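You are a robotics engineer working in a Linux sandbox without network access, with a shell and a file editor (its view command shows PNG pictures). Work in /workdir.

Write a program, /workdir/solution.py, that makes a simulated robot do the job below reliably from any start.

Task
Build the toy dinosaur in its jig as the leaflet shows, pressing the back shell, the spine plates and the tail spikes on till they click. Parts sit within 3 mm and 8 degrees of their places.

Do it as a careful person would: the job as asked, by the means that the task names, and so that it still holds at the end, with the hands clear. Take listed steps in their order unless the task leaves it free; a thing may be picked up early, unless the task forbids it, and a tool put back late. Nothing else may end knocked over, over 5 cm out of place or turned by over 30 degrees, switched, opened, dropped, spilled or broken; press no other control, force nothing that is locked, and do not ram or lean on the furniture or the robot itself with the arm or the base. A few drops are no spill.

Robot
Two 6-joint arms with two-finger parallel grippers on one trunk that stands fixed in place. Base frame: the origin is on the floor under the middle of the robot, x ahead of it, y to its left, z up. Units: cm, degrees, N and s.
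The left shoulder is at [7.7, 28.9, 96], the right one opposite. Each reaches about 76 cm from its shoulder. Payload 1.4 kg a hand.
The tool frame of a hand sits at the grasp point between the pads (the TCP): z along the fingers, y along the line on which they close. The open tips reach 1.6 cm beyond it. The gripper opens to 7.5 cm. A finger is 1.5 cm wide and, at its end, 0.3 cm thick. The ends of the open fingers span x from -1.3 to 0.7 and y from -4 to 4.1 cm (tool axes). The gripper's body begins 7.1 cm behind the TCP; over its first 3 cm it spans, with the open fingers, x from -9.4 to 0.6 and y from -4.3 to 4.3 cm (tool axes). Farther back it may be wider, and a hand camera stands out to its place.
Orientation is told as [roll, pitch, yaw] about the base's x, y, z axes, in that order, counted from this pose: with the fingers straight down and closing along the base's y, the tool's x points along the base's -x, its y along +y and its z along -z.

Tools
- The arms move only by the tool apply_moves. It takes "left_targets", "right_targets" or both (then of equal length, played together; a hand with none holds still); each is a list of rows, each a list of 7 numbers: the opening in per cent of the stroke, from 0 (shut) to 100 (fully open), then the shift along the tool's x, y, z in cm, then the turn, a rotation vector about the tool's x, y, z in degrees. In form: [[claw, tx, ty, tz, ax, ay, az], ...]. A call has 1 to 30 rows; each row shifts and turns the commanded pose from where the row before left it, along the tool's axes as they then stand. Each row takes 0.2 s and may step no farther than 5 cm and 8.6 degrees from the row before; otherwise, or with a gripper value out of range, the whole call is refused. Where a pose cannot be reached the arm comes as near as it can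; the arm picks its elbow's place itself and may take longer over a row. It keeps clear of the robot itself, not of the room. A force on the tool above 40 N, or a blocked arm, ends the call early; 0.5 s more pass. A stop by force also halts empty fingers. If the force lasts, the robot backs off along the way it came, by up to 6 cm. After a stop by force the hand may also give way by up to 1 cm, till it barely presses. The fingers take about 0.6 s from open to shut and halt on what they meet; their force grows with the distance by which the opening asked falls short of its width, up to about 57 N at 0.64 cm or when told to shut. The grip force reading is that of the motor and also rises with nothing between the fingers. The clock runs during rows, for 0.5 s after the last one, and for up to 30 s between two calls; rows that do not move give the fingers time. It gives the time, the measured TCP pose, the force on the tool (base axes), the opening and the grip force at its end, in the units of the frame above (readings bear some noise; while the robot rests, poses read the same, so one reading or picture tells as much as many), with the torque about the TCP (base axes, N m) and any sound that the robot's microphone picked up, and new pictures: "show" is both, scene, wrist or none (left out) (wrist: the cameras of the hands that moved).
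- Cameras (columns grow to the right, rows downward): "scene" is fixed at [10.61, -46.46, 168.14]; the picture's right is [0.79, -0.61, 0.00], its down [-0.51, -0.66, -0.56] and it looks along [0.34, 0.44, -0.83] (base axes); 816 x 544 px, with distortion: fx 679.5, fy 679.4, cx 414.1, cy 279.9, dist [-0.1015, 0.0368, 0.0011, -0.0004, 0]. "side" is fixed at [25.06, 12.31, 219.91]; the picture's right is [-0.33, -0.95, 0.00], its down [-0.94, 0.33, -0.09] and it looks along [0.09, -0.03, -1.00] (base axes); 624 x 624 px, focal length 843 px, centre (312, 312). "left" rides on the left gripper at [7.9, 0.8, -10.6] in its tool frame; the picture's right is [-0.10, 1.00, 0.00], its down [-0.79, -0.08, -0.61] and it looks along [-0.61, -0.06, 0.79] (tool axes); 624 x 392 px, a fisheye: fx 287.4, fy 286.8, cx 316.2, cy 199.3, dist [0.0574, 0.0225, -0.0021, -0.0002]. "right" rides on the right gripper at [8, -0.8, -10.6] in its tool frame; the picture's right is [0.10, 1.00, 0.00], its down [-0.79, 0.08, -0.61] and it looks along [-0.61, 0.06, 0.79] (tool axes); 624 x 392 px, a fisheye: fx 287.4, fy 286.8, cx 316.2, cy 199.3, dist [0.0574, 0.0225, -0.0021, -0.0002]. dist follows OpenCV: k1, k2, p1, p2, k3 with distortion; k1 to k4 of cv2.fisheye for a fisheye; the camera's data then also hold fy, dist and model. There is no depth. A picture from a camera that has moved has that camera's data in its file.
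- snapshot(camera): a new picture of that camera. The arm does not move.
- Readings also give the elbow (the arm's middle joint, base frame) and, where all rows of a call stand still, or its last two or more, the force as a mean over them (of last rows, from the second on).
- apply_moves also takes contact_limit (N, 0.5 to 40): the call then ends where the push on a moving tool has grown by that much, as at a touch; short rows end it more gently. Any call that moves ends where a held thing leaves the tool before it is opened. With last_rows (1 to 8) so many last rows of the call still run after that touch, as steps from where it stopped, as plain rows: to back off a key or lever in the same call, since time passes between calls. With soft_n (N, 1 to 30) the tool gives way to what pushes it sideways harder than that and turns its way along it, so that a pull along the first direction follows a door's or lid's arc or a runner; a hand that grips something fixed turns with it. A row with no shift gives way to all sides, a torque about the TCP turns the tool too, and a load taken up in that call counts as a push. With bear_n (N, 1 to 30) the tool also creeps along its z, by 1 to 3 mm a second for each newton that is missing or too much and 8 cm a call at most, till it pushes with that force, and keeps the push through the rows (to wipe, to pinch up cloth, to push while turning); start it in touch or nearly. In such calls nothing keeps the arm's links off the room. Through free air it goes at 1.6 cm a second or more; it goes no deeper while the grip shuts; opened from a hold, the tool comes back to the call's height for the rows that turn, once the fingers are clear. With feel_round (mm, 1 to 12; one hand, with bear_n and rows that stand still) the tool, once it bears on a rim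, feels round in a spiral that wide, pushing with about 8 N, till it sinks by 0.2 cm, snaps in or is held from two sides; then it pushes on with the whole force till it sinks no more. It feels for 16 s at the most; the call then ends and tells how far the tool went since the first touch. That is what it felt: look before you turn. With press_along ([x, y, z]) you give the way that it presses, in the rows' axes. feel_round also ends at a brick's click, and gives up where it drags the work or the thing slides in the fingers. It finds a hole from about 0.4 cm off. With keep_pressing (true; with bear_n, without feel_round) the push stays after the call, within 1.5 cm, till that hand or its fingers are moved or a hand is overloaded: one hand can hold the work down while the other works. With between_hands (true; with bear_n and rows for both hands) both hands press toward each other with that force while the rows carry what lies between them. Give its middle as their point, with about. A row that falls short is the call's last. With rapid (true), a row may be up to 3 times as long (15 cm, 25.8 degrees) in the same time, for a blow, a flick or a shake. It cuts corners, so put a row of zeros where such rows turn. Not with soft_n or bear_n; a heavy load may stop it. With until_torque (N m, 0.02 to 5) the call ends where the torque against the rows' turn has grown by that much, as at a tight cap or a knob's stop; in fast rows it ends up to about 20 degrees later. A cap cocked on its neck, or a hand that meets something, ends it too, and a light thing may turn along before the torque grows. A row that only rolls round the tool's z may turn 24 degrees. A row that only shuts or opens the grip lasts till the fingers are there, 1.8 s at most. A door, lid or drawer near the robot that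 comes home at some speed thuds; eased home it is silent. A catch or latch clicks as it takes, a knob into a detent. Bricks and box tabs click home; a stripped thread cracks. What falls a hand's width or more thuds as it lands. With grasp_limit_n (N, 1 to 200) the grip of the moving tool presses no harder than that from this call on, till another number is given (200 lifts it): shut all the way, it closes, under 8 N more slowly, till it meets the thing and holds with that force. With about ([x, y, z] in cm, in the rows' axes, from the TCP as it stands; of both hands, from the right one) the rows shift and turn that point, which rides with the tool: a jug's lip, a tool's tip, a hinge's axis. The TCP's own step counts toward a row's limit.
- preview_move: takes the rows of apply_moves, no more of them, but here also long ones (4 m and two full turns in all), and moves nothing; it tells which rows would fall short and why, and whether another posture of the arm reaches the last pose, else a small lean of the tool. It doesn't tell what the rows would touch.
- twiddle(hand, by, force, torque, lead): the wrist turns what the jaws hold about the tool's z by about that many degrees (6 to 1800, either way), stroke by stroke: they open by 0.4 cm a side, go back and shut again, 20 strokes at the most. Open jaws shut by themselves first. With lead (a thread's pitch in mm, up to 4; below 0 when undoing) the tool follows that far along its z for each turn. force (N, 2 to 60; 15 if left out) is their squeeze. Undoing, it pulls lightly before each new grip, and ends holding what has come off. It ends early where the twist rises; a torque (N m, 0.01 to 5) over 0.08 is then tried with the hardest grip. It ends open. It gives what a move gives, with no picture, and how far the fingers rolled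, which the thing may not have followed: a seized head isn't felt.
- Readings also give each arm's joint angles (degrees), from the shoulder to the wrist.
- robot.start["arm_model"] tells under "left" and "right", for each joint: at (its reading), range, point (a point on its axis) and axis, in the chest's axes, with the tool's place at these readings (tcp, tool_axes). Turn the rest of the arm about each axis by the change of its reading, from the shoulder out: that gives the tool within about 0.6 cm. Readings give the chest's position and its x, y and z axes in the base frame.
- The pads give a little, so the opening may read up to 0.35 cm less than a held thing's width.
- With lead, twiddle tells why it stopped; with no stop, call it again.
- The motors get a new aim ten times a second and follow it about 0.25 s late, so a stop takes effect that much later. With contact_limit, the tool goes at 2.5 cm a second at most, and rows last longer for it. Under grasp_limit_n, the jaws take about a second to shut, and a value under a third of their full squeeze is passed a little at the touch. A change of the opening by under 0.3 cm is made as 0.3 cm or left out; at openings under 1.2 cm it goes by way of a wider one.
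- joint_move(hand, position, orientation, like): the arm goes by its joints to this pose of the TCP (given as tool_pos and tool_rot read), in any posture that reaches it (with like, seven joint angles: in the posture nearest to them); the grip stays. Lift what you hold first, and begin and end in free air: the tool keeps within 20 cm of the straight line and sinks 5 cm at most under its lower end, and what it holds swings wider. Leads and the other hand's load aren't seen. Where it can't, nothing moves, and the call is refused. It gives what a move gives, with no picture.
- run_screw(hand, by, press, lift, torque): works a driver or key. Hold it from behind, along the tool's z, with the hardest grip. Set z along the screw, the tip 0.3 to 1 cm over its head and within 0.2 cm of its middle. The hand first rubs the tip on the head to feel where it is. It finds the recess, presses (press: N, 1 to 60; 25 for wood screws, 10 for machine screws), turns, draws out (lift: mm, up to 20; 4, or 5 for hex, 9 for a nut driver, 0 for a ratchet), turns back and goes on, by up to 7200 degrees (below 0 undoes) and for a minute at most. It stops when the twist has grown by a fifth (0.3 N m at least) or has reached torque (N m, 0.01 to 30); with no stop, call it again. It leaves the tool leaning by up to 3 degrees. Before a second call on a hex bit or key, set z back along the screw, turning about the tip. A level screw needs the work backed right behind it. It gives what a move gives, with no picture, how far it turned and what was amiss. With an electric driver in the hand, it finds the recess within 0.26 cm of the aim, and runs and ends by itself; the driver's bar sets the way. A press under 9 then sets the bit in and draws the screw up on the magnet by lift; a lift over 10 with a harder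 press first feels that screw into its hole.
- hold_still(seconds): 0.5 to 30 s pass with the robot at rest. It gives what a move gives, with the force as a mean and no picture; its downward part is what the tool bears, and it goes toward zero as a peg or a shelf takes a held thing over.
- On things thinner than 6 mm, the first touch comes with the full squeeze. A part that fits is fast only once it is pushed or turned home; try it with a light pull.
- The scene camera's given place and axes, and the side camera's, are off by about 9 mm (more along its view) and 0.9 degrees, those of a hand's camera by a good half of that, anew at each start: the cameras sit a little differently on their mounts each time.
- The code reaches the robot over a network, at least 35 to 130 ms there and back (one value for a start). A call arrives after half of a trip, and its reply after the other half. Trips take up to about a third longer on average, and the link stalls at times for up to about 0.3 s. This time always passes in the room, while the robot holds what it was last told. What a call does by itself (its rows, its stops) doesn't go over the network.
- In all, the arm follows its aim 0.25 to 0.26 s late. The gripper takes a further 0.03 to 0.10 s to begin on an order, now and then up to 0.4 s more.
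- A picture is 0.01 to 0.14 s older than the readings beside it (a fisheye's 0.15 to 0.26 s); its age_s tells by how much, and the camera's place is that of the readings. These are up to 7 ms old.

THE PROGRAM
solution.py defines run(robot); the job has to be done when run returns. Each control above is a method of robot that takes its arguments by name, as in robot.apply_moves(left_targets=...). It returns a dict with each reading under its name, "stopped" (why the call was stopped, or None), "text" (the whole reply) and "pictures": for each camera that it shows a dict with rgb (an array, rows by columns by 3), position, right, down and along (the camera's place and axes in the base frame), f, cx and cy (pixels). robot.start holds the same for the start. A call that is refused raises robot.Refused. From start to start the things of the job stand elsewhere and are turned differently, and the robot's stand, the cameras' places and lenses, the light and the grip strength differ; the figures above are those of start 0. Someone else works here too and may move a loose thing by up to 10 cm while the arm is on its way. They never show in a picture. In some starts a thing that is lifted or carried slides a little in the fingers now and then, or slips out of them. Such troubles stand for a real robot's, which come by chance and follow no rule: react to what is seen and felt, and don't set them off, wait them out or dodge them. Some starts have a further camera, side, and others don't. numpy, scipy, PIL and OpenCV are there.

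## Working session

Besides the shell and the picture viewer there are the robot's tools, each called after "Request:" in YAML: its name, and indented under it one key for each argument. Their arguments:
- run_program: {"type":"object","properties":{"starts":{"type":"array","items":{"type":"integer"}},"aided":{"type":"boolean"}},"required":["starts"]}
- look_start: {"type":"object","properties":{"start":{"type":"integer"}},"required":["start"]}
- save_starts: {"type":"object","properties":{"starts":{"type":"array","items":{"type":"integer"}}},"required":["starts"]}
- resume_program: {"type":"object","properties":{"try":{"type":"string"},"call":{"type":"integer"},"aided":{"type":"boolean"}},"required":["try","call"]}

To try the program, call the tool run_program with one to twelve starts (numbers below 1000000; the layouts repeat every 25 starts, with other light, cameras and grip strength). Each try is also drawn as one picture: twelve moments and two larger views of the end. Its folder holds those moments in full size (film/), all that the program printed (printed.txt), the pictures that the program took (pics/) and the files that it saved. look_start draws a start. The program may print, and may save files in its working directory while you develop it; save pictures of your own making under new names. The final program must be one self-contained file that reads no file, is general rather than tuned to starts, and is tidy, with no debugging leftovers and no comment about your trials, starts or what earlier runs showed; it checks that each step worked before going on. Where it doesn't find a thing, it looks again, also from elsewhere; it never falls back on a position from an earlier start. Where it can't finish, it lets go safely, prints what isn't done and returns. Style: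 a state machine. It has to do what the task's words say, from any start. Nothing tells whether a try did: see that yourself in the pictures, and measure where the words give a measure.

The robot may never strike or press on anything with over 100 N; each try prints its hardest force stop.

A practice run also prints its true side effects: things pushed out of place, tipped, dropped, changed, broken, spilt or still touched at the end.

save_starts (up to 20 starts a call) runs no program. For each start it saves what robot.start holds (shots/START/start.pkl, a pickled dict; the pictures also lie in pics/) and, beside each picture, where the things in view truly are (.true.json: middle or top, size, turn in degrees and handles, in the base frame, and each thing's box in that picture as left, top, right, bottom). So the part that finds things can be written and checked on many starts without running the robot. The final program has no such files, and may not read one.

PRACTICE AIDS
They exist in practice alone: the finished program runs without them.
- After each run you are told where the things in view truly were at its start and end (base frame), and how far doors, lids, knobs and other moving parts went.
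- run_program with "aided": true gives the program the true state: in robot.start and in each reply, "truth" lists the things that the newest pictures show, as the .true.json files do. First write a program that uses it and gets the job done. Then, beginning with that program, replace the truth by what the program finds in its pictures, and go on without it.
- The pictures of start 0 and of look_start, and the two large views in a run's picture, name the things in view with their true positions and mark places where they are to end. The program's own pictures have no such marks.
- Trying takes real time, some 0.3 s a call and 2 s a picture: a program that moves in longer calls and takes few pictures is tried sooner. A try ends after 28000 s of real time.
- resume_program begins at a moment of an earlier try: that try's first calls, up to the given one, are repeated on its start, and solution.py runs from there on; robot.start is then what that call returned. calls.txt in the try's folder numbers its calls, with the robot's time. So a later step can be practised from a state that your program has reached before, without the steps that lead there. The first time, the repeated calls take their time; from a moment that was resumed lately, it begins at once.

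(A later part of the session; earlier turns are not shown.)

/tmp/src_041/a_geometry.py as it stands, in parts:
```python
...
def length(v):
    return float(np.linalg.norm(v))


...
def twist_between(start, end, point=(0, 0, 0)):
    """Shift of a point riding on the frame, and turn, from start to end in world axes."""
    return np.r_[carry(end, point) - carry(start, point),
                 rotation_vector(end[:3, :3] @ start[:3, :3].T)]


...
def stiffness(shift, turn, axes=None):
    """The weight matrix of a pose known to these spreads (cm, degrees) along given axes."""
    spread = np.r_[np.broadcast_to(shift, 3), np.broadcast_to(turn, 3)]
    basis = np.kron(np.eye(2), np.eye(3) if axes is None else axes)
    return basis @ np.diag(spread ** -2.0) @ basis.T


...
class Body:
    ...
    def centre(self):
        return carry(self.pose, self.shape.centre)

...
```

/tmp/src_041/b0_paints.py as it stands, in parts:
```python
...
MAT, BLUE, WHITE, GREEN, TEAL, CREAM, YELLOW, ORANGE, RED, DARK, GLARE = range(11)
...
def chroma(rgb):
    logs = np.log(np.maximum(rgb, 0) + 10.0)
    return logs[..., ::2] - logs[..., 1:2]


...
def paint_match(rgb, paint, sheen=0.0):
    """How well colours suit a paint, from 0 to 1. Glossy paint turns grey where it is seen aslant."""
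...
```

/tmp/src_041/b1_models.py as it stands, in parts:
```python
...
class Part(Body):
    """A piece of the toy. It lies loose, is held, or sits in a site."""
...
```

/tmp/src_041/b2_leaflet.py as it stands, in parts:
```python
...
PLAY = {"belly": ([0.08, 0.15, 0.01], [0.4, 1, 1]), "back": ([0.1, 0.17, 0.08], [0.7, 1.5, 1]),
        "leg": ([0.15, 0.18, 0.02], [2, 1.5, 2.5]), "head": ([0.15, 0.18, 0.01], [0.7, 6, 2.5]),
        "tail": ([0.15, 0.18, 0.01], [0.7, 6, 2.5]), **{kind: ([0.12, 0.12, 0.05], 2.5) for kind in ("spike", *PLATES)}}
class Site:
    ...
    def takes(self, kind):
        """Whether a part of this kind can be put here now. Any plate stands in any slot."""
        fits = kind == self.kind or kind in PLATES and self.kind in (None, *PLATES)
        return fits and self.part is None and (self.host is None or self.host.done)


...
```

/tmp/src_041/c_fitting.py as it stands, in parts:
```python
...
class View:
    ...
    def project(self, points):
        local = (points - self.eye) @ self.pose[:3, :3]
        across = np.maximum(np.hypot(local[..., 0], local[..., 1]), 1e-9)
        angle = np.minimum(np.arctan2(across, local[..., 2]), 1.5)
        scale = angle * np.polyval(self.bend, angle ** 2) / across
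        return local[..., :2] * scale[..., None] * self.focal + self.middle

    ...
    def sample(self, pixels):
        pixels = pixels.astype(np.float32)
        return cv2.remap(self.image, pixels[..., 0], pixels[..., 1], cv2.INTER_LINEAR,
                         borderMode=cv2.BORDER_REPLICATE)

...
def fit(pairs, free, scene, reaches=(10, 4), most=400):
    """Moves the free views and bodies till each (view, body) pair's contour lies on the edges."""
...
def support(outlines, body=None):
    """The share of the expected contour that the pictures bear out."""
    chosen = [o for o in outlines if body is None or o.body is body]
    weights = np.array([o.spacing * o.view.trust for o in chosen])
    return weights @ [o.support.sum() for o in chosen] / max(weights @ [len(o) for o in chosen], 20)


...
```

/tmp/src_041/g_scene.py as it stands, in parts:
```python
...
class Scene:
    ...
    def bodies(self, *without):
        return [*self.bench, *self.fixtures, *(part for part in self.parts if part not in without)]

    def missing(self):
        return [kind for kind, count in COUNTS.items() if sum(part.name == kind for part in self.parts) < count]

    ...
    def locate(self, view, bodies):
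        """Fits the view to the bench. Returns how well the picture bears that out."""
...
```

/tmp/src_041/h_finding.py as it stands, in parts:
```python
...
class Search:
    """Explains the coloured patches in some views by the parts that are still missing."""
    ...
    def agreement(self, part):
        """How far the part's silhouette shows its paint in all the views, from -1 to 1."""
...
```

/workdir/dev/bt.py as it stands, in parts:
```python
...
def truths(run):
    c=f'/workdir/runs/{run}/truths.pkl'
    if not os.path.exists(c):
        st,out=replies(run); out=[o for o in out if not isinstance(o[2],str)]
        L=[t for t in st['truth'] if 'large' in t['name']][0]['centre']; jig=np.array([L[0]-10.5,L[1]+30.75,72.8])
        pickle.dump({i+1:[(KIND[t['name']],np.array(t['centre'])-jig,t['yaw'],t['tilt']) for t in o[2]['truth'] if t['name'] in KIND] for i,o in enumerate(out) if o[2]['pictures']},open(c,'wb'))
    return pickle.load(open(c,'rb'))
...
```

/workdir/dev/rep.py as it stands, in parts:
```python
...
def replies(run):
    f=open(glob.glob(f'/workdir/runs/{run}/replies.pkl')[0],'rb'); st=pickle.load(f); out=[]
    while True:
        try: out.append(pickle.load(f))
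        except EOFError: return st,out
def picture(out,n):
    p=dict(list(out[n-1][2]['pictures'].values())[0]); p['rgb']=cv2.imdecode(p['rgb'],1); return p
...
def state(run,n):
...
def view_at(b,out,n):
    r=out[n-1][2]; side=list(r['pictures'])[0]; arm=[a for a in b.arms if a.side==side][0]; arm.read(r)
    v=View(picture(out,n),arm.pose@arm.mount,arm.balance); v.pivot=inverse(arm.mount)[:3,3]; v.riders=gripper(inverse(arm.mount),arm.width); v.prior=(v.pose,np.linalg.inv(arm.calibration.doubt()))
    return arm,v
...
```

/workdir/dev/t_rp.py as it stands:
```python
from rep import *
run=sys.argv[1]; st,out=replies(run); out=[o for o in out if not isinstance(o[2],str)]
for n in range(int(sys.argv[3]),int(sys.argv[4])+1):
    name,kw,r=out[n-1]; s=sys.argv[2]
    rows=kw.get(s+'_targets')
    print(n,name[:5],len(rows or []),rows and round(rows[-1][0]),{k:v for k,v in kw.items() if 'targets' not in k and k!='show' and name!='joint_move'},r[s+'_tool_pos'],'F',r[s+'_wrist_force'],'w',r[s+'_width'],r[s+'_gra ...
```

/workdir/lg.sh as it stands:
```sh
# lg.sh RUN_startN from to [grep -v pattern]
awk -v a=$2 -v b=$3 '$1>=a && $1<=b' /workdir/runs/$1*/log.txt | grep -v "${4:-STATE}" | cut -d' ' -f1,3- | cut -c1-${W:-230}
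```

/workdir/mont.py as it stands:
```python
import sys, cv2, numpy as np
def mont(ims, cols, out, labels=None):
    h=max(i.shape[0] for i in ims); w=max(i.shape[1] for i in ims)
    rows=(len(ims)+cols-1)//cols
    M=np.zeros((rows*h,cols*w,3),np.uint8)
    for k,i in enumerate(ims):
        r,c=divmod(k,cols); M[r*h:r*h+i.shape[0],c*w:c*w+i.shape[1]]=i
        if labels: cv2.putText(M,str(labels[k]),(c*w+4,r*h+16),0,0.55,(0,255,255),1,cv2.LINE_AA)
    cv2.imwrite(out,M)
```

View /workdir/v/a.png

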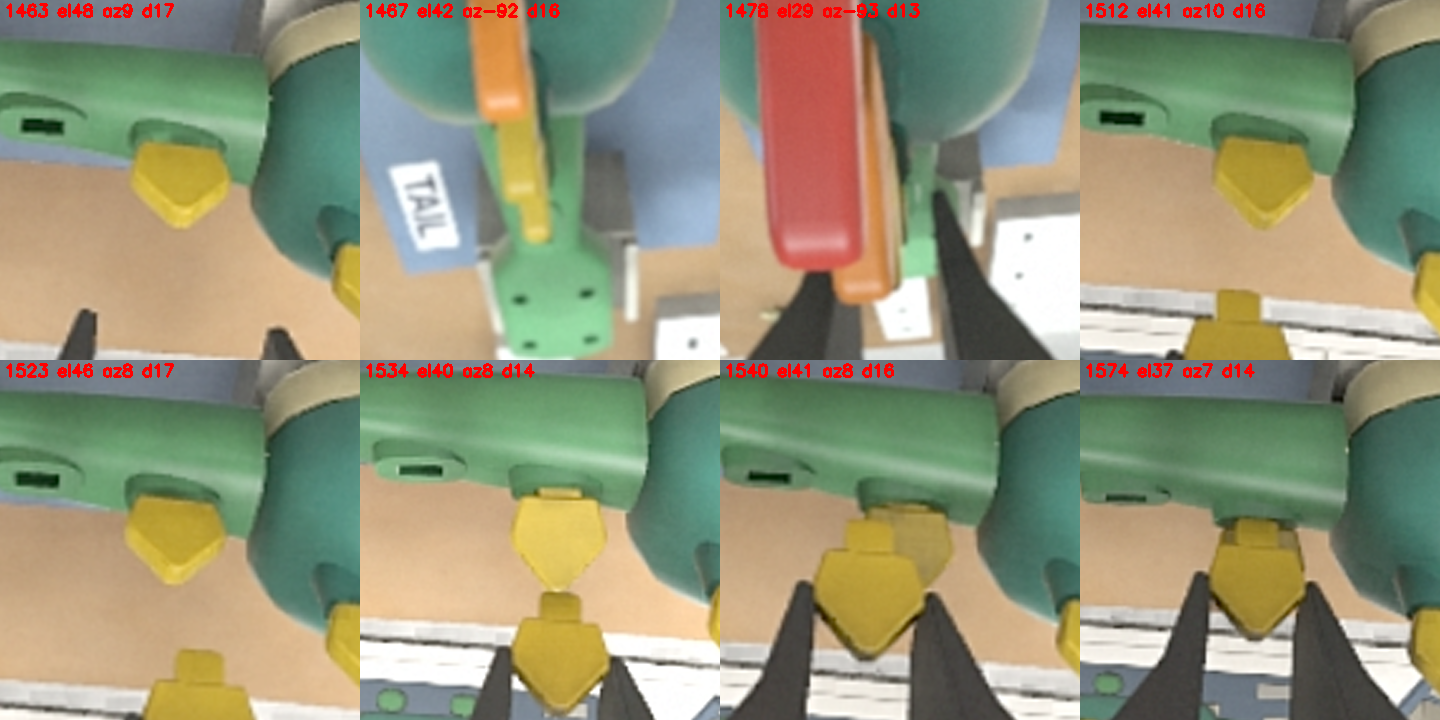

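```bash
cd /workdir && cat src/h_finding.py; sed -n 184,243p src/b1_models.py; cd dev;  python3 rep.py 041_start67 1488 1491 && cp ../v/a.png ../v/b.png; grep -n "found \[(" ../runs/041_start62/log.txt | head -5; W=200 bash ../lg.sh 041_start62 1580 1606 | cut -c1-200
```

```text
# ---------------------------------------------------------------- finding parts

class Search:
    """Explains the coloured patches in some views by the parts that are still missing."""

    def __init__(self, scene, views):
        self.scene, self.views = scene, views
        self.backdrops = {view: self.backdrop(view) for view in views}
        self.evidence = functools.cache(self.evidence)

    def backdrop(self, view):
        """Masks of where a view shows the table's working area, the white things on it, and the mat."""
        rays = view.rays(np.mgrid[1:view.size[0]:3, 1:view.size[1]:3].T.reshape(-1, 2))
        _, paint, which = first_hit([self.scene.leaflet, *self.scene.bench], view.eye, rays)
        x, y, _ = (view.eye + rays * (2 - view.eye[2]) / np.minimum(rays[:, 2:], -1e-3)).T
        x0, x1, y0, y1 = TABLE_EDGES
        masks = (x < x0) | (x > x1) | (y < y0) | (y > y1) | (which == 0), paint == WHITE, paint == MAT
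        away, white, mat = (cv2.dilate(cv2.resize(np.uint8(mask).reshape(-1, (view.size[0] + 1) // 3), tuple(view.size)),
                                       np.ones((5, 5))) > 0 for mask in masks)
        return view.open_pixels & ~away, white, mat

    def evidence(self, view, paint):
        """Per pixel: 1 if it shows the paint and no known part does, -1 if surely not, else 0."""
        area, white, mat = self.backdrops[view]
        shows = view.paints == paint
        if paint == CREAM:
            shows |= (view.paints == GLARE) & mat & ~white
        shows = cv2.morphologyEx(np.uint8(shows), cv2.MORPH_OPEN, np.ones((3, 3))) > 0
        parts = [part for part in self.scene.parts if part.pose is not None and view.faces(part, 200)]
        known = cv2.dilate(view.covered_by([part for part in parts if part.paint == paint]), np.ones((5, 5))) > 0
        hidden = white | (view.covered_by(parts) > 0) | (view.paints == GLARE)
        if paint == CREAM:
            hidden |= mat & (view.paints != MAT)
        return np.select([~area | known, shows, hidden], [0, 1, 0], -1).astype(np.float32)

    def patches(self, paint, least_area):
        """(view, pixel, area in square cm) of the unexplained patches of a paint, the plainest first."""
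        found = []
        for view in self.views:
            evidence = self.evidence(view, paint)
            count, labels, stats, middles = cv2.connectedComponentsWithStats(np.uint8(evidence > 0))
            cut = np.bincount(labels[cv2.erode(np.abs(evidence), np.ones((3, 3))) == 0], minlength=count)
            for size, middle, cut_off in list(zip(stats[:, 4], middles, cut))[1:]:
                distance = length(view.on_level(middle, 1) - view.eye)
                area = size * (distance / view.focal[0]) ** 2
                if size > 25 and distance < 50 and least_area < area < 160:
                    found.append((distance * (1 + 0.5 * cut_off / size ** 0.5), view, middle, area))
        return [patch[1:] for patch in sorted(found, key=lambda patch: patch[0])]

    def guesses(self, view, pixel, kind):
        """(score, pose) of a part's resting poses whose silhouette best fits a patch."""
        shape, ground = SHAPES[kind], self.scene.ground(view.on_level(pixel, 1))[0]
        zoom = min(1, 16 * length(view.on_level(pixel, 1) - view.eye) / (shape.radius * view.focal[0]))
        warp = np.c_[np.eye(2) * zoom, 36 - pixel * zoom]
        evidence = cv2.warpAffine(cv2.GaussianBlur(self.evidence(view, shape.paints[0]), (0, 0), 0.4 / zoom), warp, (73, 73))
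        found = []
        for down in RESTS[kind]:
            lying = turned(turn_onto(down, -Z)) @ pose(-shape.centre)
            height = ground - carry(lying, shape.corners)[:, 2].min()
            frames = np.array([turned(Z * yaw) @ lying for yaw in range(0, 360, 15)])
            silhouettes = (view.project(carry(frames, shape.corners) + view.on_level(pixel, height)) - pixel) * zoom + 23
            for frame, corners in zip(frames, silhouettes):
                inside = fill_silhouette(np.zeros((47, 47), np.float32), shape, corners)
                template = 1.7 * inside - 0.7 * cv2.dilate(inside, np.ones((5, 5)))
                _, score, _, spot = cv2.minMaxLoc(cv2.matchTemplate(evidence, template, cv2.TM_CCORR))
                centre = view.on_level(pixel + (np.array(spot) - 13) / zoom, height)
                found.append((score / np.abs(template).sum(), shifted(frame, centre)))
        return found

    def agreement(self, part):
        """How far the part's silhouette shows its paint in all the views, from -1 to 1."""
        total = weight = 0
        for view in self.views:
            if view.faces(part):
                inside = self.evidence(view, part.paint)[cv2.erode(view.covered_by([part]), np.ones((3, 3))) > 0]
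                total, weight = total + inside.sum(), weight + np.abs(inside).sum() + 0.05 * len(inside)
        return total / max(weight, 20)

    def rated(self, part, view):
        """(score, part) after a fit to one view and then to all. In doubt, a part stands the right way up."""
        self.scene.measure(part, [view], (8, 4))
        quality = self.scene.measure(part, self.views, (10, 5))
        return min(quality + 0.2, 1) * self.agreement(part) + 0.3 * (quality - 0.8) + 0.03 * (part.pose[2, 2] > 0.9), part

    def candidates(self, view, pixel, kinds):
        """(score, part) for the likeliest explanations of a patch."""
        tried, found = [], []
        ranked = sorted(((score, kind, frame) for kind in kinds for score, frame in self.guesses(view, pixel, kind)),
                        key=lambda guess: -guess[0])
        for score, kind, frame in ranked:
            if score < max(0.25, ranked[0][0] - 0.15) or len(found) == 8:
                break
            if not any(kind == other and mismatch(kind, frame, done)[1] < 25 for other, done in tried):
                tried.append((kind, frame))
                found.append(self.rated(Part(kind, frame), view))
        for _, part in sorted(found, key=lambda candidate: -candidate[0])[:1]:
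            if RESTS[part.name][0][2] < 0 and part.pose[2, 2] < 0.9:
                upright = pose(part.centre, rotation(Z * heading(part.pose[:3, 0]))) @ pose(-part.shape.centre)
                found.append(self.rated(Part(part.name, upright), view))
        return found

    def seated(self):
        """Adds the parts that stand in a site, as the plates do in their rack."""
        for site in self.scene.sites:
            parts = [Part(kind, site.pose) for kind in self.scene.missing() if site.takes(kind)]
            part = max(parts, key=self.agreement, default=None)
            if part is None or self.agreement(part) < 0.6:
                continue
            part.prior, views = (site.pose, stiffness(*PLAY[part.name])), [v for v in self.views if v.faces(part)]
            quality = support(fit([(view, part) for view in views], [part], [*self.scene.bodies(), part], (6, 4)))
            note('  seated', part.name, '%.2f' % quality)  # dev
            if quality > 0.28:
                part.move_to(site.pose, site)
                self.scene.parts.append(part)
                self.evidence.cache_clear()

    def run(self):
        """Adds the parts that are found to the scene, the surest first, and returns the loose ones."""
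        self.seated()
        added, studied = [], {}
        for bar, paint in itertools.product((0.75, 0.6, 0.4), (GREEN, TEAL, YELLOW, ORANGE, RED, CREAM)):
            while kinds := [kind for kind in self.scene.missing() if SHAPES[kind].paints[0] == paint]:
                part = self.best(kinds, bar, studied)
                if part is None:
                    break
                self.scene.parts.append(part)
                self.evidence.cache_clear()
                added.append(part)
        return added

    def best(self, kinds, bar, studied):
        """A part of one of these kinds that explains some patch with a score over the bar."""
        for view, pixel, area in self.patches(SHAPES[kinds[0]].paints[0], 0.4):
            fitting = [kind for kind in kinds if 0.12 < area / SHAPES[kind].radius ** 2 < 6]
            key = view, *pixel, *fitting
            if key not in studied:
                studied[key] = self.candidates(view, pixel, fitting) if fitting else []
            for score, part in sorted(studied[key], key=lambda candidate: -candidate[0]):
                if score > bar and self.agreement(part) > bar and not self.scene.overlaps(part):
                    part.score = score; part.rivals = [(p.name, round(s, 2)) for s, p in studied[key] if p is not part and (p.name != part.name or mismatch(p.name, p.pose, part.pose)[1] > 20)]  # dev
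                    return part
        return None
SHAPES = {"belly": make_belly(), "back": make_back(), "leg": make_leg(), "head": make_head(),
          "tail": make_tail(), "spike": make_spike(), "small plate": make_plate(0.94, 1.89, YELLOW),
          "medium plate": make_plate(1.05, 2.45, ORANGE), "large plate": make_plate(1.1, 2.96, RED)}
COUNTS = {"belly": 1, "back": 1, "leg": 4, "head": 1, "tail": 1, "spike": 4,
          "small plate": 4, "medium plate": 3, "large plate": 1}
PLATES = [kind for kind in SHAPES if "plate" in kind]
# The directions, in a part's own axes, that can point down while it lies loose.
RESTS = {"belly": [-Z, Z], "back": [-Z, (0, 0.74, 0.67), (0, -0.74, 0.67)],
         "leg": [-Z, (1, 0, 0.04), (-0.45, 0.89, -0.03), (-0.45, -0.89, -0.03), (0, 1, -0.03), (0, -1, -0.03),
                 (-0.98, 0, -0.2)],
         "head": [-Z, (0.03, 1, 0), (0.03, -1, 0), (0.19, 0, 0.98)],
         "tail": [-Z, (-0.05, 1, 0), (-0.05, -1, 0), (0.13, 0, 0.99)],
         "spike": [X, (0.966, 0, 0.258)], **{kind: [Y] for kind in PLATES}}


def twins(kind):
    """The turns of a part about its own z that leave it looking the same."""
    step = 15 if kind == "spike" else 360 if kind in ("leg", "head", "tail") else 180
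    return [turned(Z * angle) for angle in range(0, 360, step)]


def mismatch(kind, frame, other):
    """By how many cm and degrees two poses of a part differ."""
    turn = min(length(twist_between(frame @ twin, other)[3:]) for twin in twins(kind))
    return (length(twist_between(frame, other, SHAPES[kind].centre)[:3]),
            angle_between(frame[:3, 2], other[:3, 2]) if kind == "spike" else turn)


class Part(Body):
    """A piece of the toy. It lies loose, is held, or sits in a site."""

    def __init__(self, kind, frame):
        self.site = None
        super().__init__(SHAPES[kind], frame, kind)
        self.paint = self.shape.paints[0]
        self.lies_flat = False
        self.quality = 0.0

    @property
    def fixed(self):
        return self.site is not None and self.site.done

    @property
    def root(self):
        return self.site.host.part.root if self.fixed and self.site.snaps else self

    @property
    def pose(self):
        return self.own_pose if self.root is self else self.site.pose

    @pose.setter
    def pose(self, frame):
        self.own_pose = frame

    def move_to(self, frame, site=None, home=False):
        if self.site is not None:
            self.site.part, self.site.done = None, False
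        self.pose, self.site, self.lies_flat = frame, site, False
        if site is not None:
            site.part, site.done = self, home
192:567 634s found [('back', array([19.3, 25.4,  1.5]), np.float64(0.87))] missing []
543:1600 1816s found [('small plate', array([7.5, 6.3, 0.2]), np.float64(0.87))] missing ['small plate']
579:1659 1935s found [('small plate', array([7.6, 6.2, 0.3]), np.float64(0.95))] missing ['small plate']
623:1729 2069s found [('small plate', array([7.6, 6.2, 0.3]), np.float64(0.89))] missing ['small plate']
667:1800 2204s found [('small plate', array([7.6, 6.2, 0.3]), np.float64(0.92))] missing ['small plate']
1580  look#1580 0.74 [1.3 0.2 0.4|-0.0 -0.2 0.1] | small plate 0.00 [0.0 0.0 0.0|0.0 0.0 0.0] | head 0.61 [-3.3 0.3 0.0|0.5 1.5 -1.9]
1580 MISHAP the small plate is not where it should be
1588  look#1588 0.80 [0.8 -0.7 0.7|-0.0 -0.2 -0.1]
1588 GONE small plate [7.55 6.2  0.25]
1588 found [] missing ['small plate']
1591  look#1591 0.67 [0.1 -0.2 -0.8|-0.0 -0.1 0.1]
1591 found [] missing ['small plate']
1594  look#1594 0.78 [0.3 0.6 0.1|-0.1 -0.1 -0.0]
1594 found [] missing ['small plate']
1597  look#1597 0.73 [-0.4 1.6 -0.0|0.0 0.2 0.1]
1597 found [] missing ['small plate']
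1600  look#1600 0.72 [-0.1 -0.7 -0.4|0.1 -0.2 -0.2]
1600 found [('small plate', array([7.5, 6.3, 0.2]), np.float64(0.87))] missing ['small plate']
1603  look#1603 0.83 [-0.2 0.4 0.4|-0.0 0.1 0.1]
1603 GONE small plate [7.52 6.26 0.25]
1603 found [] missing ['small plate']
1606  look#1606 0.83 [-0.1 0.1 0.5|-0.0 -0.0 0.0]
1606 found [] missing ['small plate']
```

```bash
cd /workdir/dev; python3 zoom.py 041_start62 0 7.55,6.2,0.25 4 1588 1597 1600 1603 && cp ../v/a.png ../v/b.png;  python3 zoom.py 041_start67 0 8.2,-0.3,0.3 7 1478 1488 1491 1494 && python3 -c "
import cv2,numpy as np
a=cv2.imread('/workdir/v/b.png');b=cv2.imread('/workdir/v/a.png');cv2.imwrite('/workdir/v/a.png',np.vstack([a,b]))"; cat ../src/b0_paints.py
```

```text
# ---------------------------------------------------------------- colours

MAT, BLUE, WHITE, GREEN, TEAL, CREAM, YELLOW, ORANGE, RED, DARK, GLARE = range(11)
# Per paint, the corners of the region of log(red / green), log(blue / green) that it shows in any light.
PAINT_REGIONS = [
    [(0.15, -0.17), (0.21, -0.22), (0.23, -0.3), (0.17, -0.26)], [(-0.18, 0.23), (-0.15, 0.13), (-0.05, 0.08)],
    [(-0.03, 0.03), (0.05, -0.08), (0, -0.05)], [(-0.2, -0.17), (-0.55, -0.42), (-0.75, -0.75), (-0.11, -0.42)],
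    [(-0.2, -0.02), (-0.8, -0.11), (-0.8, -0.17), (-0.22, -0.13)], [(-0.01, -0.12), (0.05, -0.5), (0.16, -0.47)],
    [(0.11, -0.5), (0.15, -0.5), (0.19, -1.45), (0.13, -1.45)], [(0.32, -0.26), (0.48, -0.42), (0.6, -1), (0.48, -0.8)],
    [(0.35, -0.03), (0.42, -0.12), (0.85, -0.26), (1.15, -0.26), (1.15, -0.05)], [(-0.04, 0.06), (0.05, -0.06), (0, 0)]]
MAT_CHROMA = np.array([0.2, -0.24])


def chroma(rgb):
    logs = np.log(np.maximum(rgb, 0) + 10.0)
    return logs[..., ::2] - logs[..., 1:2]


def chroma_cells(values):
    return np.clip(np.asarray(values) * 100 + 150.5, 0, 300).astype(np.int32)


def make_paint_table(regions):
    table = []
    for corners in regions:
        outside = cv2.fillConvexPoly(np.ones((301, 301), np.uint8), cv2.convexHull(chroma_cells(corners)), 0)
        table.append(np.exp(-0.5 * (ndimage.distance_transform_edt(outside.T) / 4.5) ** 2))
    return np.array(table, np.float32)


PAINT_TABLE = make_paint_table(PAINT_REGIONS)
SHEEN_TABLE = make_paint_table([corners + [(0.03, 0)] * (paint in (GREEN, TEAL)) for paint, corners in enumerate(PAINT_REGIONS)])
LIKELIEST_PAINT = np.where(PAINT_TABLE.max(0) > 0.1, PAINT_TABLE.argmax(0), -1).astype(np.int8)


def glare(rgb):
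    """How nearly colours are burnt out, as white and cream can be, from 0 to 1."""
    return np.clip((np.minimum(rgb[..., 0], rgb[..., 1]) - 228) / 14, 0, 1) * (rgb[..., 2] > 190)


def paint_match(rgb, paint, sheen=0.0):
    """How well colours suit a paint, from 0 to 1. Glossy paint turns grey where it is seen aslant."""
    cells = chroma_cells(chroma(rgb))
    match = PAINT_TABLE[paint, cells[..., 0], cells[..., 1]]
    if sheen:
        match = np.maximum(match, sheen * SHEEN_TABLE[paint, cells[..., 0], cells[..., 1]] * (rgb.mean(-1) < 150))
    match = np.maximum(match, glare(rgb) * ((paint == WHITE) | (paint == CREAM)))
    return np.where(paint == DARK, match * np.clip((135 - rgb.mean(-1)) / 40, 0, 1), match)
```

View /workdir/v/a.png

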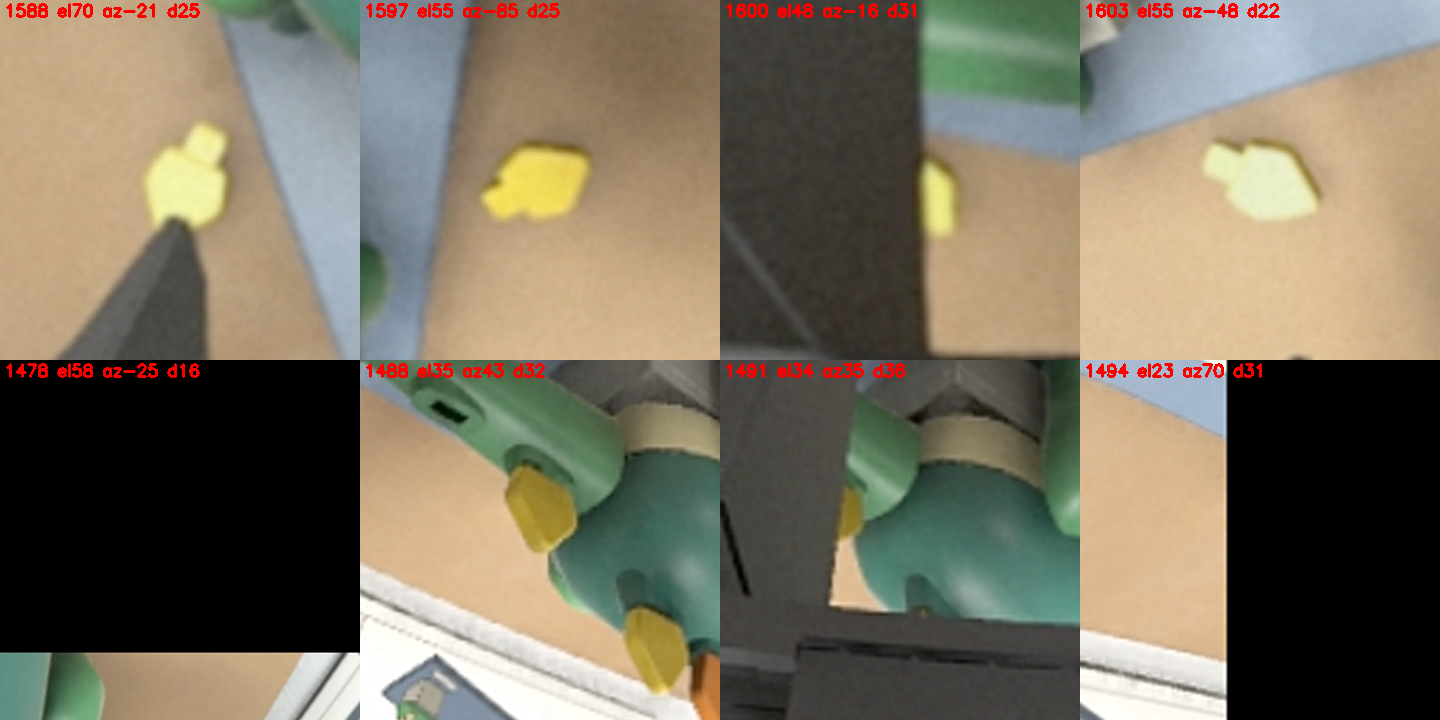

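```bash
cd /workdir/dev; cat lib.py | head -30; cat > t_se.py <<'E'
from rep import *
run='041_start67'; st,out=replies(run); b=state(run,1490)
print([ (p.name,p.centre.round(1),p.site and p.site.name) for p in b.scene.parts if 'plate' in p.name], b.scene.missing())
vs=[]
for n in (1488,1491):
    arm,v=view_at(b,out,n); v.screens=[arm.beam]; print(b.scene.locate(v,b.scene.bodies())); vs.append(v)
s=Search(b.scene,vs)
for site in b.scene.sites:
    if site.takes('small plate'):
        part=Part('small plate',site.pose); a=s.agreement(part)
        if a>0:
            part.prior=(site.pose, stiffness(*PLAY[part.name]))
            q=support(fit([(view, part) for view in vs], [part], [*b.scene.bodies(), part], (6, 4)))
            print(site.name,a,q,s.agreement(part),[Search(b.scene,[v]).agreement(part) for v in vs], twist_between(site.ideal,site.pose).round(2))
st,out=replies('041_start62'); b=state('041_start62',1602)
for n in (1588,1597,1603):
    arm,v=view_at(b,out,n); b.scene.locate(v,b.scene.bodies()); px=v.project(np.array([[7.55,6.2,.5]])); c=v.sample(px[None])[0]; print(c,chroma(c),paint_match(c,YELLOW),picture(out,n)['rgb'][int(px[0,1]),int(px[0,0])])
E
python3 t_se.py
```

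```text
import sys,glob,pickle,os,json,time
sys.path.insert(0,'/workdir')
os.environ.setdefault('OMP_NUM_THREADS','1'); os.environ.setdefault('OPENBLAS_NUM_THREADS','1')
for _f in sorted(glob.glob('/workdir/src/*.py')): exec(compile(open(_f).read(),_f,'exec'))
from mont import mont
np.set_printoptions(precision=3,suppress=True,linewidth=170)
def campose(p):
    u,_,v=np.linalg.svd(np.array([p['right'],p['down'],p['along']]).T); return pose(p['position'],u@v)
def greyworld(rgb):
    c=chroma(rgb[::3,::3].astype(float)).reshape(-1,2); b=rgb[::3,::3].mean(2).ravel()
    c=c[(b>90)&(b<235)]; m=np.zeros(2)
    for r in (.2,.12,.07,.05):
        k=np.linalg.norm(c-m,axis=1)<r
        if k.sum()>50: m=np.median(c[k],0)
    return m
def draw(view,outlines,scale=3,box=None,found=False,gamma=.8):
    if box is None:
        P=np.vstack([view.project(carry(o.body.pose,o.points)) for o in outlines]); box=np.r_[P.min(0)-8,P.max(0)+8]
    x0,y0,x1,y1=np.clip(box,0,[624,392,624,392]).astype(int)
    im=(255*np.clip(view.image[y0:y1,x0:x1,::-1]/255,0,1)**gamma).astype(np.uint8)
    if scale>20: scale=scale/max(im.shape[:2])
    im=cv2.resize(im,None,fx=scale,fy=scale,interpolation=cv2.INTER_CUBIC)
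    for o in outlines:
        for p,s in zip(view.project(carry(o.body.pose,o.points)),o.support):
            q=((p-[x0,y0]+.5)*scale-.5)*16
            cv2.circle(im,(int(q[0]),int(q[1])),14,(255,255,0) if s>.3 else (0,0,255),-1,cv2.LINE_AA,4)
    return im
def note(*w): pass
def pictures(): return 0
def show(t): return '[%s|%s]' % (' '.join('%.1f' % (10 * v) for v in t[:3]), ' '.join('%.1f' % v for v in t[3:]))
[('medium plate', array([-0.1,  2.4, 10.3]), 'medium plate on the back'), ('small plate', array([-0.2, -4.8,  9.6]), 'small plate on the back'), ('small plate', array([-0.1,  4.8,  9.6]), 'small plate on the back'), ('medium plate', array([-0.2, -2.4, 10.3]), 'medium plate on the back'), ('small plate', array([ 10.5, -25.8,   1.8]), 'rack'), ('large plate', array([-0.2, -0. , 10.7]), 'large plate on the back'), ('medium plate', array([ 10.5, -35.8,   2.1]), 'rack')] ['small plate']
0.7668888183670078
0.7697795644150172
medium plate on the tail 0.54244846 0.8637635445720168 0.90836334 [np.float32(0.94553787), np.float32(0.0)] [ 0.01 -0.06 -0.04 -0.5   5.69 -0.29]
[[243.062 242.467 158.189]] [[ 0.002 -0.406]] [0.007] [241 243 149]
[[243.491 211.78   67.074]] [[ 0.134 -1.057]] [1.] [240 212  63]
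[[229.276 234.452 198.219]] [[-0.021 -0.16 ]] [0.] [226 235 186]
```

```bash
cd /workdir && W=220 bash lg.sh 041_start65 877 1075 | cut -c1-230 | grep -v "  lower"; grep -h -B1 "CAME ALONG" runs/0{33,34,38,41}_start*/log.txt | grep lifted | cut -c1-100
```

```text
877  look#877 0.80 [-0.5 0.2 -0.2|0.0 0.1 0.0] | belly 0.68 [1.2 0.3 -0.1|-0.0 -0.4 -0.6]
877 PLAN large plate on the back right cost 9.2 from [ 10.5 -30.8   2.3] to large plate on the back [0. 0. 0.]  [[0.0, 1.0, 0.0], [0.71, 0.0, -0.71], [-0.76, 0.0, 2.08]]
880  look#880 0.69 [-3.4 -0.5 -1.7|-0.1 0.4 0.1] | large plate 0.94 [0.1 -0.2 -0.2|0.4 0.4 0.4]
892  look#892 0.49 [-5.0 -0.9 -0.3|-0.1 0.5 0.2] | large plate 0.00 [0.0 0.0 0.0|0.0 0.0 0.0]
893   at grasp [-3.8 -0.4 -1.4|-0.2 0.4 0.1]
895   width 0.41 of 0.5 force 54.9
896  look#896 0.64 [-1.3 -0.6 -0.6|-0.0 0.0 -0.1] | large plate 0.29 [0.0 0.0 0.0|0.0 0.0 0.0]
896   grasp [-1.5 -0.6 0.2|-0.5 -0.3 0.4] glimpse [0.0 0.1 0.0|0.0 0.0 -0.0]
903  look#903 0.60 [-3.9 -4.0 -10.6|-1.2 1.3 0.0] | belly 0.43 [-1.3 2.0 0.0|2.2 0.1 0.3]
903   held 0.69 [-0.8 0.4 -0.6|0.3 -1.3 0.2] w 0.41
905  look#905 0.80 [-0.0 -0.2 0.5|-0.0 0.0 -0.1]
906  look#906 0.69 [4.8 2.0 7.3|1.0 -1.2 0.0]
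907   EXAMINE 2 0.67 [-1.0 0.4 -4.1|0.1 1.7 0.7] [0.65 0.66 0.63 0.66 0.66 0.63 0.57 0.19 0.22]
907 MISHAP the large plate has slid in the fingers
909 REPLAN cost 55.4 to None [-9.8  4.4  0.6]
911  look#911 0.79 [-0.1 2.0 6.1|0.5 -0.0 0.1]
911   held 0.62 [-0.2 -0.1 0.4|-0.3 -2.7 -0.1] w 0.41
922   down [-0.9 0.3 -3.0|-0.3 0.5 0.0]
932  look#932 0.66 [-0.2 -0.1 -1.0|0.0 -0.1 0.1]
932 found [] missing ['large plate']
935  look#935 0.72 [-0.1 0.2 -1.0|-0.1 -0.0 0.1]
935 found [('large plate', array([-10.8,   3. ,   0.3]), np.float64(0.96))] missing []
935 PLAN large plate on the back left cost 14.0 from [-10.8   3.    0.3] to medium plate on the back [-0.  0.  0.]  [[-1.0, 0.0, 0.0], [0.0, 0.79, -0.61], [0.0, -1.44, 1.85]]
938  look#938 0.56 [0.4 1.4 -0.7|0.2 0.2 0.0] | large plate 0.56 [-0.8 0.8 -0.0|0.1 -0.0 -1.9]
946  look#946 0.47 [-1.2 1.7 -3.0|0.1 0.4 -0.0] | large plate 0.40 [-1.3 0.9 -0.0|-0.0 0.1 1.2]
949   at grasp [0.6 -0.1 0.3|-0.9 -1.1 0.1]
950   width 2.07 of 2.2 force 55.1
951  look#951 0.44 [0.0 0.0 0.0|0.0 0.0 0.0] | large plate 0.48 [-0.1 -2.5 0.0|-0.0 -0.0 -0.2]
951   grasp [-1.7 1.0 -0.8|1.0 -0.2 1.0] glimpse [1.9 -0.8 -0.6|0.3 -5.4 -0.0]
957  look#957 0.80 [0.4 -1.2 1.1|-0.1 -0.2 -0.2]
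957   held 0.33 [-0.1 -0.1 0.4|0.2 -3.2 0.0] w 2.07
965  look#965 0.56 [0.8 -0.4 0.5|-0.0 -0.2 -0.0]
994   enter -10,6,4 -10,8,3 > [-0.6 0.6 7.1|0.5 -0.5 0.1] -36 b69 f5,-4,-1(12) f4,-4,-1(16) f13,-6,1(25) f23,4,1(29) f26,-7,-5(32) f33,5,-3(35) f26,-28,-10(38) f29,-17,-11(32) b54 [1.7 -2.8 4.5|2.6 -1.8 -2.8] 7.6
996  look#996 0.56 [0.9 -0.6 0.6|-0.1 -0.2 -0.1]
996   seat [4.3 -3.7 6.9|2.3 -2.6 -2.6] axes [ 1.  0. -0.]
999  look#999 0.57 [-0.2 0.1 -0.9|0.1 0.1 0.0] | belly 0.07 [0.0 0.0 0.0|0.0 0.0 0.0]
999   lifted? 0.07 0.06 [-7.4 -2.8 12.8|-0.5 19.6 10.8]
1001  look#1001 0.80 [-0.4 -0.7 -0.3|-0.1 0.1 -0.1]
1001   held 0.28 [-0.1 -0.1 0.2|0.1 -2.8 0.1] w 2.07
1011  look#1011 0.54 [0.8 0.1 0.6|-0.0 -0.2 0.1]
1035   enter -3,-2,8 -2,-2,1 > [1.9 -1.5 6.4|-0.3 -1.2 0.2] -44 b61 f3,-2,-3(12) f6,5,-3(17) f5,-8,1(22) f12,8,-1(28) f12,-8,-1(33) f18,12,-0(40) f23,-8,-1(46) f28,20,-2(54) b55 [3.9 -0.6 4.4|5.5 -3.7 -5.2] 6.7
1037  look#1037 0.59 [0.5 -0.9 0.6|-0.1 -0.2 -0.1]
1037   seat [5.5 -1.8 6.7|5.5 -4.3 -5.2] axes [ 1. -0.  0.]
1040  look#1040 0.57 [-0.4 0.3 -0.6|0.1 0.1 0.0] | belly 0.07 [0.0 0.0 0.0|0.0 0.0 0.0]
1040   lifted? 0.07 0.03 [-4.2 -2.7 17.9|-3.4 8.4 4.4]
1042  look#1042 0.80 [-0.3 -0.6 -0.4|-0.1 0.1 -0.1]
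1044  look#1044 0.75 [0.7 1.0 1.7|0.3 -0.3 0.0]
1045  look#1045 0.80 [0.2 -0.1 0.1|0.0 -0.0 -0.0]
1046   EXAMINE 2 0.43 [-0.9 -0.9 2.1|-0.1 0.4 -0.6] [0.43 0.45 0.43 0.43 0.43 0.42 0.46 0.43 0.37]
1055  look#1055 0.51 [0.6 -0.5 0.7|-0.1 -0.1 -0.1]
1302 1467s   lifted? 0.32 0.37 [-0.4 2.1 12.7|0.8 11.5 7.1]
1567 1765s   lifted? 0.22 0.32 [4.9 4.7 12.6|-3.3 1.0 6.0]
1246 1513s   lifted? 0.41 0.50 [-0.6 -0.9 11.9|-11.7 -9.3 0.0]
838 948s   lifted? 0.48 0.55 [0.3 -0.2 10.4|3.6 -0.5 -0.5]
1919 2119s   lifted? 0.29 0.82 [-3.2 -0.7 4.8|-2.0 18.0 -0.2]
782 990s   lifted? 0.00 0.41 [-2.5 1.4 14.1|0.4 0.3 0.3]
```

```bash
cd /workdir/dev; python3 - <<'E'
from bt import *
T=truths('041_start65'); last=None
for n in sorted(T):
    for t in T[n]:
        if t[0]=='belly' and n>600 and (last is None or length(t[1]-last)>.1): last=t[1]; print(n,t[1].round(2),t[2],t[3])
E
python3 t_rp.py 041_start65 right 877 911 | cut -c1-120; python3 rep.py 041_start65 880 892 903 905 906 911
```

```text
604 [0.   0.25 4.5 ] -89.0 0
751 [-0.1   0.15  4.5 ] -90.0 0
862 [0.   0.15 4.5 ] -89.0 0
903 [-0.1   1.55  4.8 ] -89.0 3
996 [-0.1   1.75  4.8 ] -90.0 3
1037 [0.   1.85 4.8 ] -89.0 3
1081 [0.1  2.05 4.8 ] -89.0 3
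1120 [0.2  2.15 4.8 ] -89.0 3
1156 [0.1  2.15 4.8 ] -90.0 4
1201 [0.2  2.15 4.8 ] -89.0 3
877 apply 1 20 {} [47.01, 11.04, 87.81] F [0.9, 0.8, -2.6] w 1.48 0.0  
878 apply 2 20 {} [47.02, 11.03, 87.87] F [-0.3, 1.0, -1.0] w 1.48 0.0  
879 apply 16 20 {} [56.95, -21.76, 81.48] F [-5.2, 0.8, 0.2] w 1.48 0.1  
880 apply 1 20 {} [56.95, -21.76, 81.48] F [-5.1, 0.2, 1.1] w 1.48 0.1  
881 apply 1 20 {} [57.05, -21.73, 80.49] F [-2.2, 0.0, 0.9] w 1.48 0.1  
882 apply 1 20 {} [57.38, -21.47, 79.57] F [-0.2, 1.0, 1.7] w 1.48 0.0  
883 apply 1 20 {} [56.71, -21.38, 78.21] F [-3.7, 0.0, 0.0] w 1.48 0.1  
884 apply 1 20 {} [57.6, -21.22, 79.32] F [8.0, -0.5, -1.2] w 1.48 0.0  
885 apply 1 20 {} [57.2, -21.25, 79.04] F [-11.5, 1.0, 0.0] w 1.48 0.1  
886 apply 1 20 {} [57.41, -21.2, 79.27] F [-4.6, 0.0, 1.5] w 1.48 0.1  
887 apply 1 20 {} [57.5, -21.15, 78.88] F [3.1, -0.7, 0.7] w 1.48 0.1  
888 apply 1 20 {} [56.84, -21.23, 77.66] F [-10.6, 1.3, 1.6] w 1.48 0.1  
889 apply 1 20 {} [57.04, -21.23, 77.22] F [-3.5, 1.1, 0.9] w 1.48 0.0  
890 apply 1 20 {} [57.12, -21.2, 77.03] F [-5.1, -0.1, 2.3] w 1.48 0.0  
891 apply 1 20 {} [56.95, -21.21, 76.22] F [-4.0, 0.2, 0.6] w 1.52 0.3  
892 apply 1 20 {} [56.96, -21.21, 76.23] F [-1.5, 0.7, 0.0] w 1.52 0.1  
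893 apply 1 20 {} [57.15, -21.23, 75.83] F [-2.7, -0.1, -0.7] w 1.48 0.1  
894 apply 2 9 {} [57.41, -21.24, 75.77] F [-3.3, -1.0, 0.7] w 0.59 0.0  
895 apply 2 0 {'grasp_limit_n': 200} [57.5, -21.23, 75.89] F [-2.0, 0.9, 1.5] w 0.41 54.9  
896 apply 1 0 {} [57.5, -21.23, 75.89] F [-3.3, -0.2, 0.1] w 0.41 54.8  
897 apply 1 0 {} [57.8, -21.29, 76.96] F [10.8, -1.0, -1.6] w 0.41 54.5  
898 apply 1 0 {} [57.76, -21.31, 77.68] F [-3.3, 0.0, -0.7] w 0.41 55.6  
899 apply 1 0 {} [58.09, -21.35, 79.63] F [9.2, -0.8, -1.7] w 0.41 54.5  
900 apply 1 0 {} [57.09, -21.29, 79.59] F [-9.7, 0.5, -0.1] w 0.41 55.2  
901 apply 2 0 {} [56.99, -21.3, 79.74] F [3.8, 0.3, -1.3] w 0.41 55.2  
902 apply 15 0 {} [47.04, 8.6, 88.86] F [-3.2, -2.4, -2.1] w 0.41 54.6  
903 apply 1 0 {} [46.9, 8.44, 88.69] F [-3.1, -2.1, -2.6] w 0.41 55.3  
904 apply 0 None {} [47.07, 8.56, 88.95] F [-2.5, -1.8, -3.6] w 0.41 55.0  
905 apply 0 None {} [47.07, 8.56, 88.97] F [-2.7, -1.3, -2.4] w 0.41 55.3  
906 apply 1 0 {} [47.08, 8.57, 88.98] F [-2.6, -1.2, -2.6] w 0.41 55.0  
907 apply 0 None {} [47.09, 8.57, 89.04] F [-1.1, -1.8, -1.8] w 0.41 55.3  
908 joint 0 None {} [47.1, 8.58, 89.06] F [-1.5, -1.2, -2.0] w 0.41 54.7  
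909 joint 0 None {} [47.41, 8.69, 89.46] F [-8.1, -4.3, -2.7] w 0.41 55.1  
910 apply 16 0 {} [37.21, 13.02, 79.93] F [1.2, 0.3, 3.1] w 0.41 55.5  
911 apply 1 0 {} [37.19, 13.06, 79.95] F [1.6, 0.1, 2.6] w 0.41 55.0  
```

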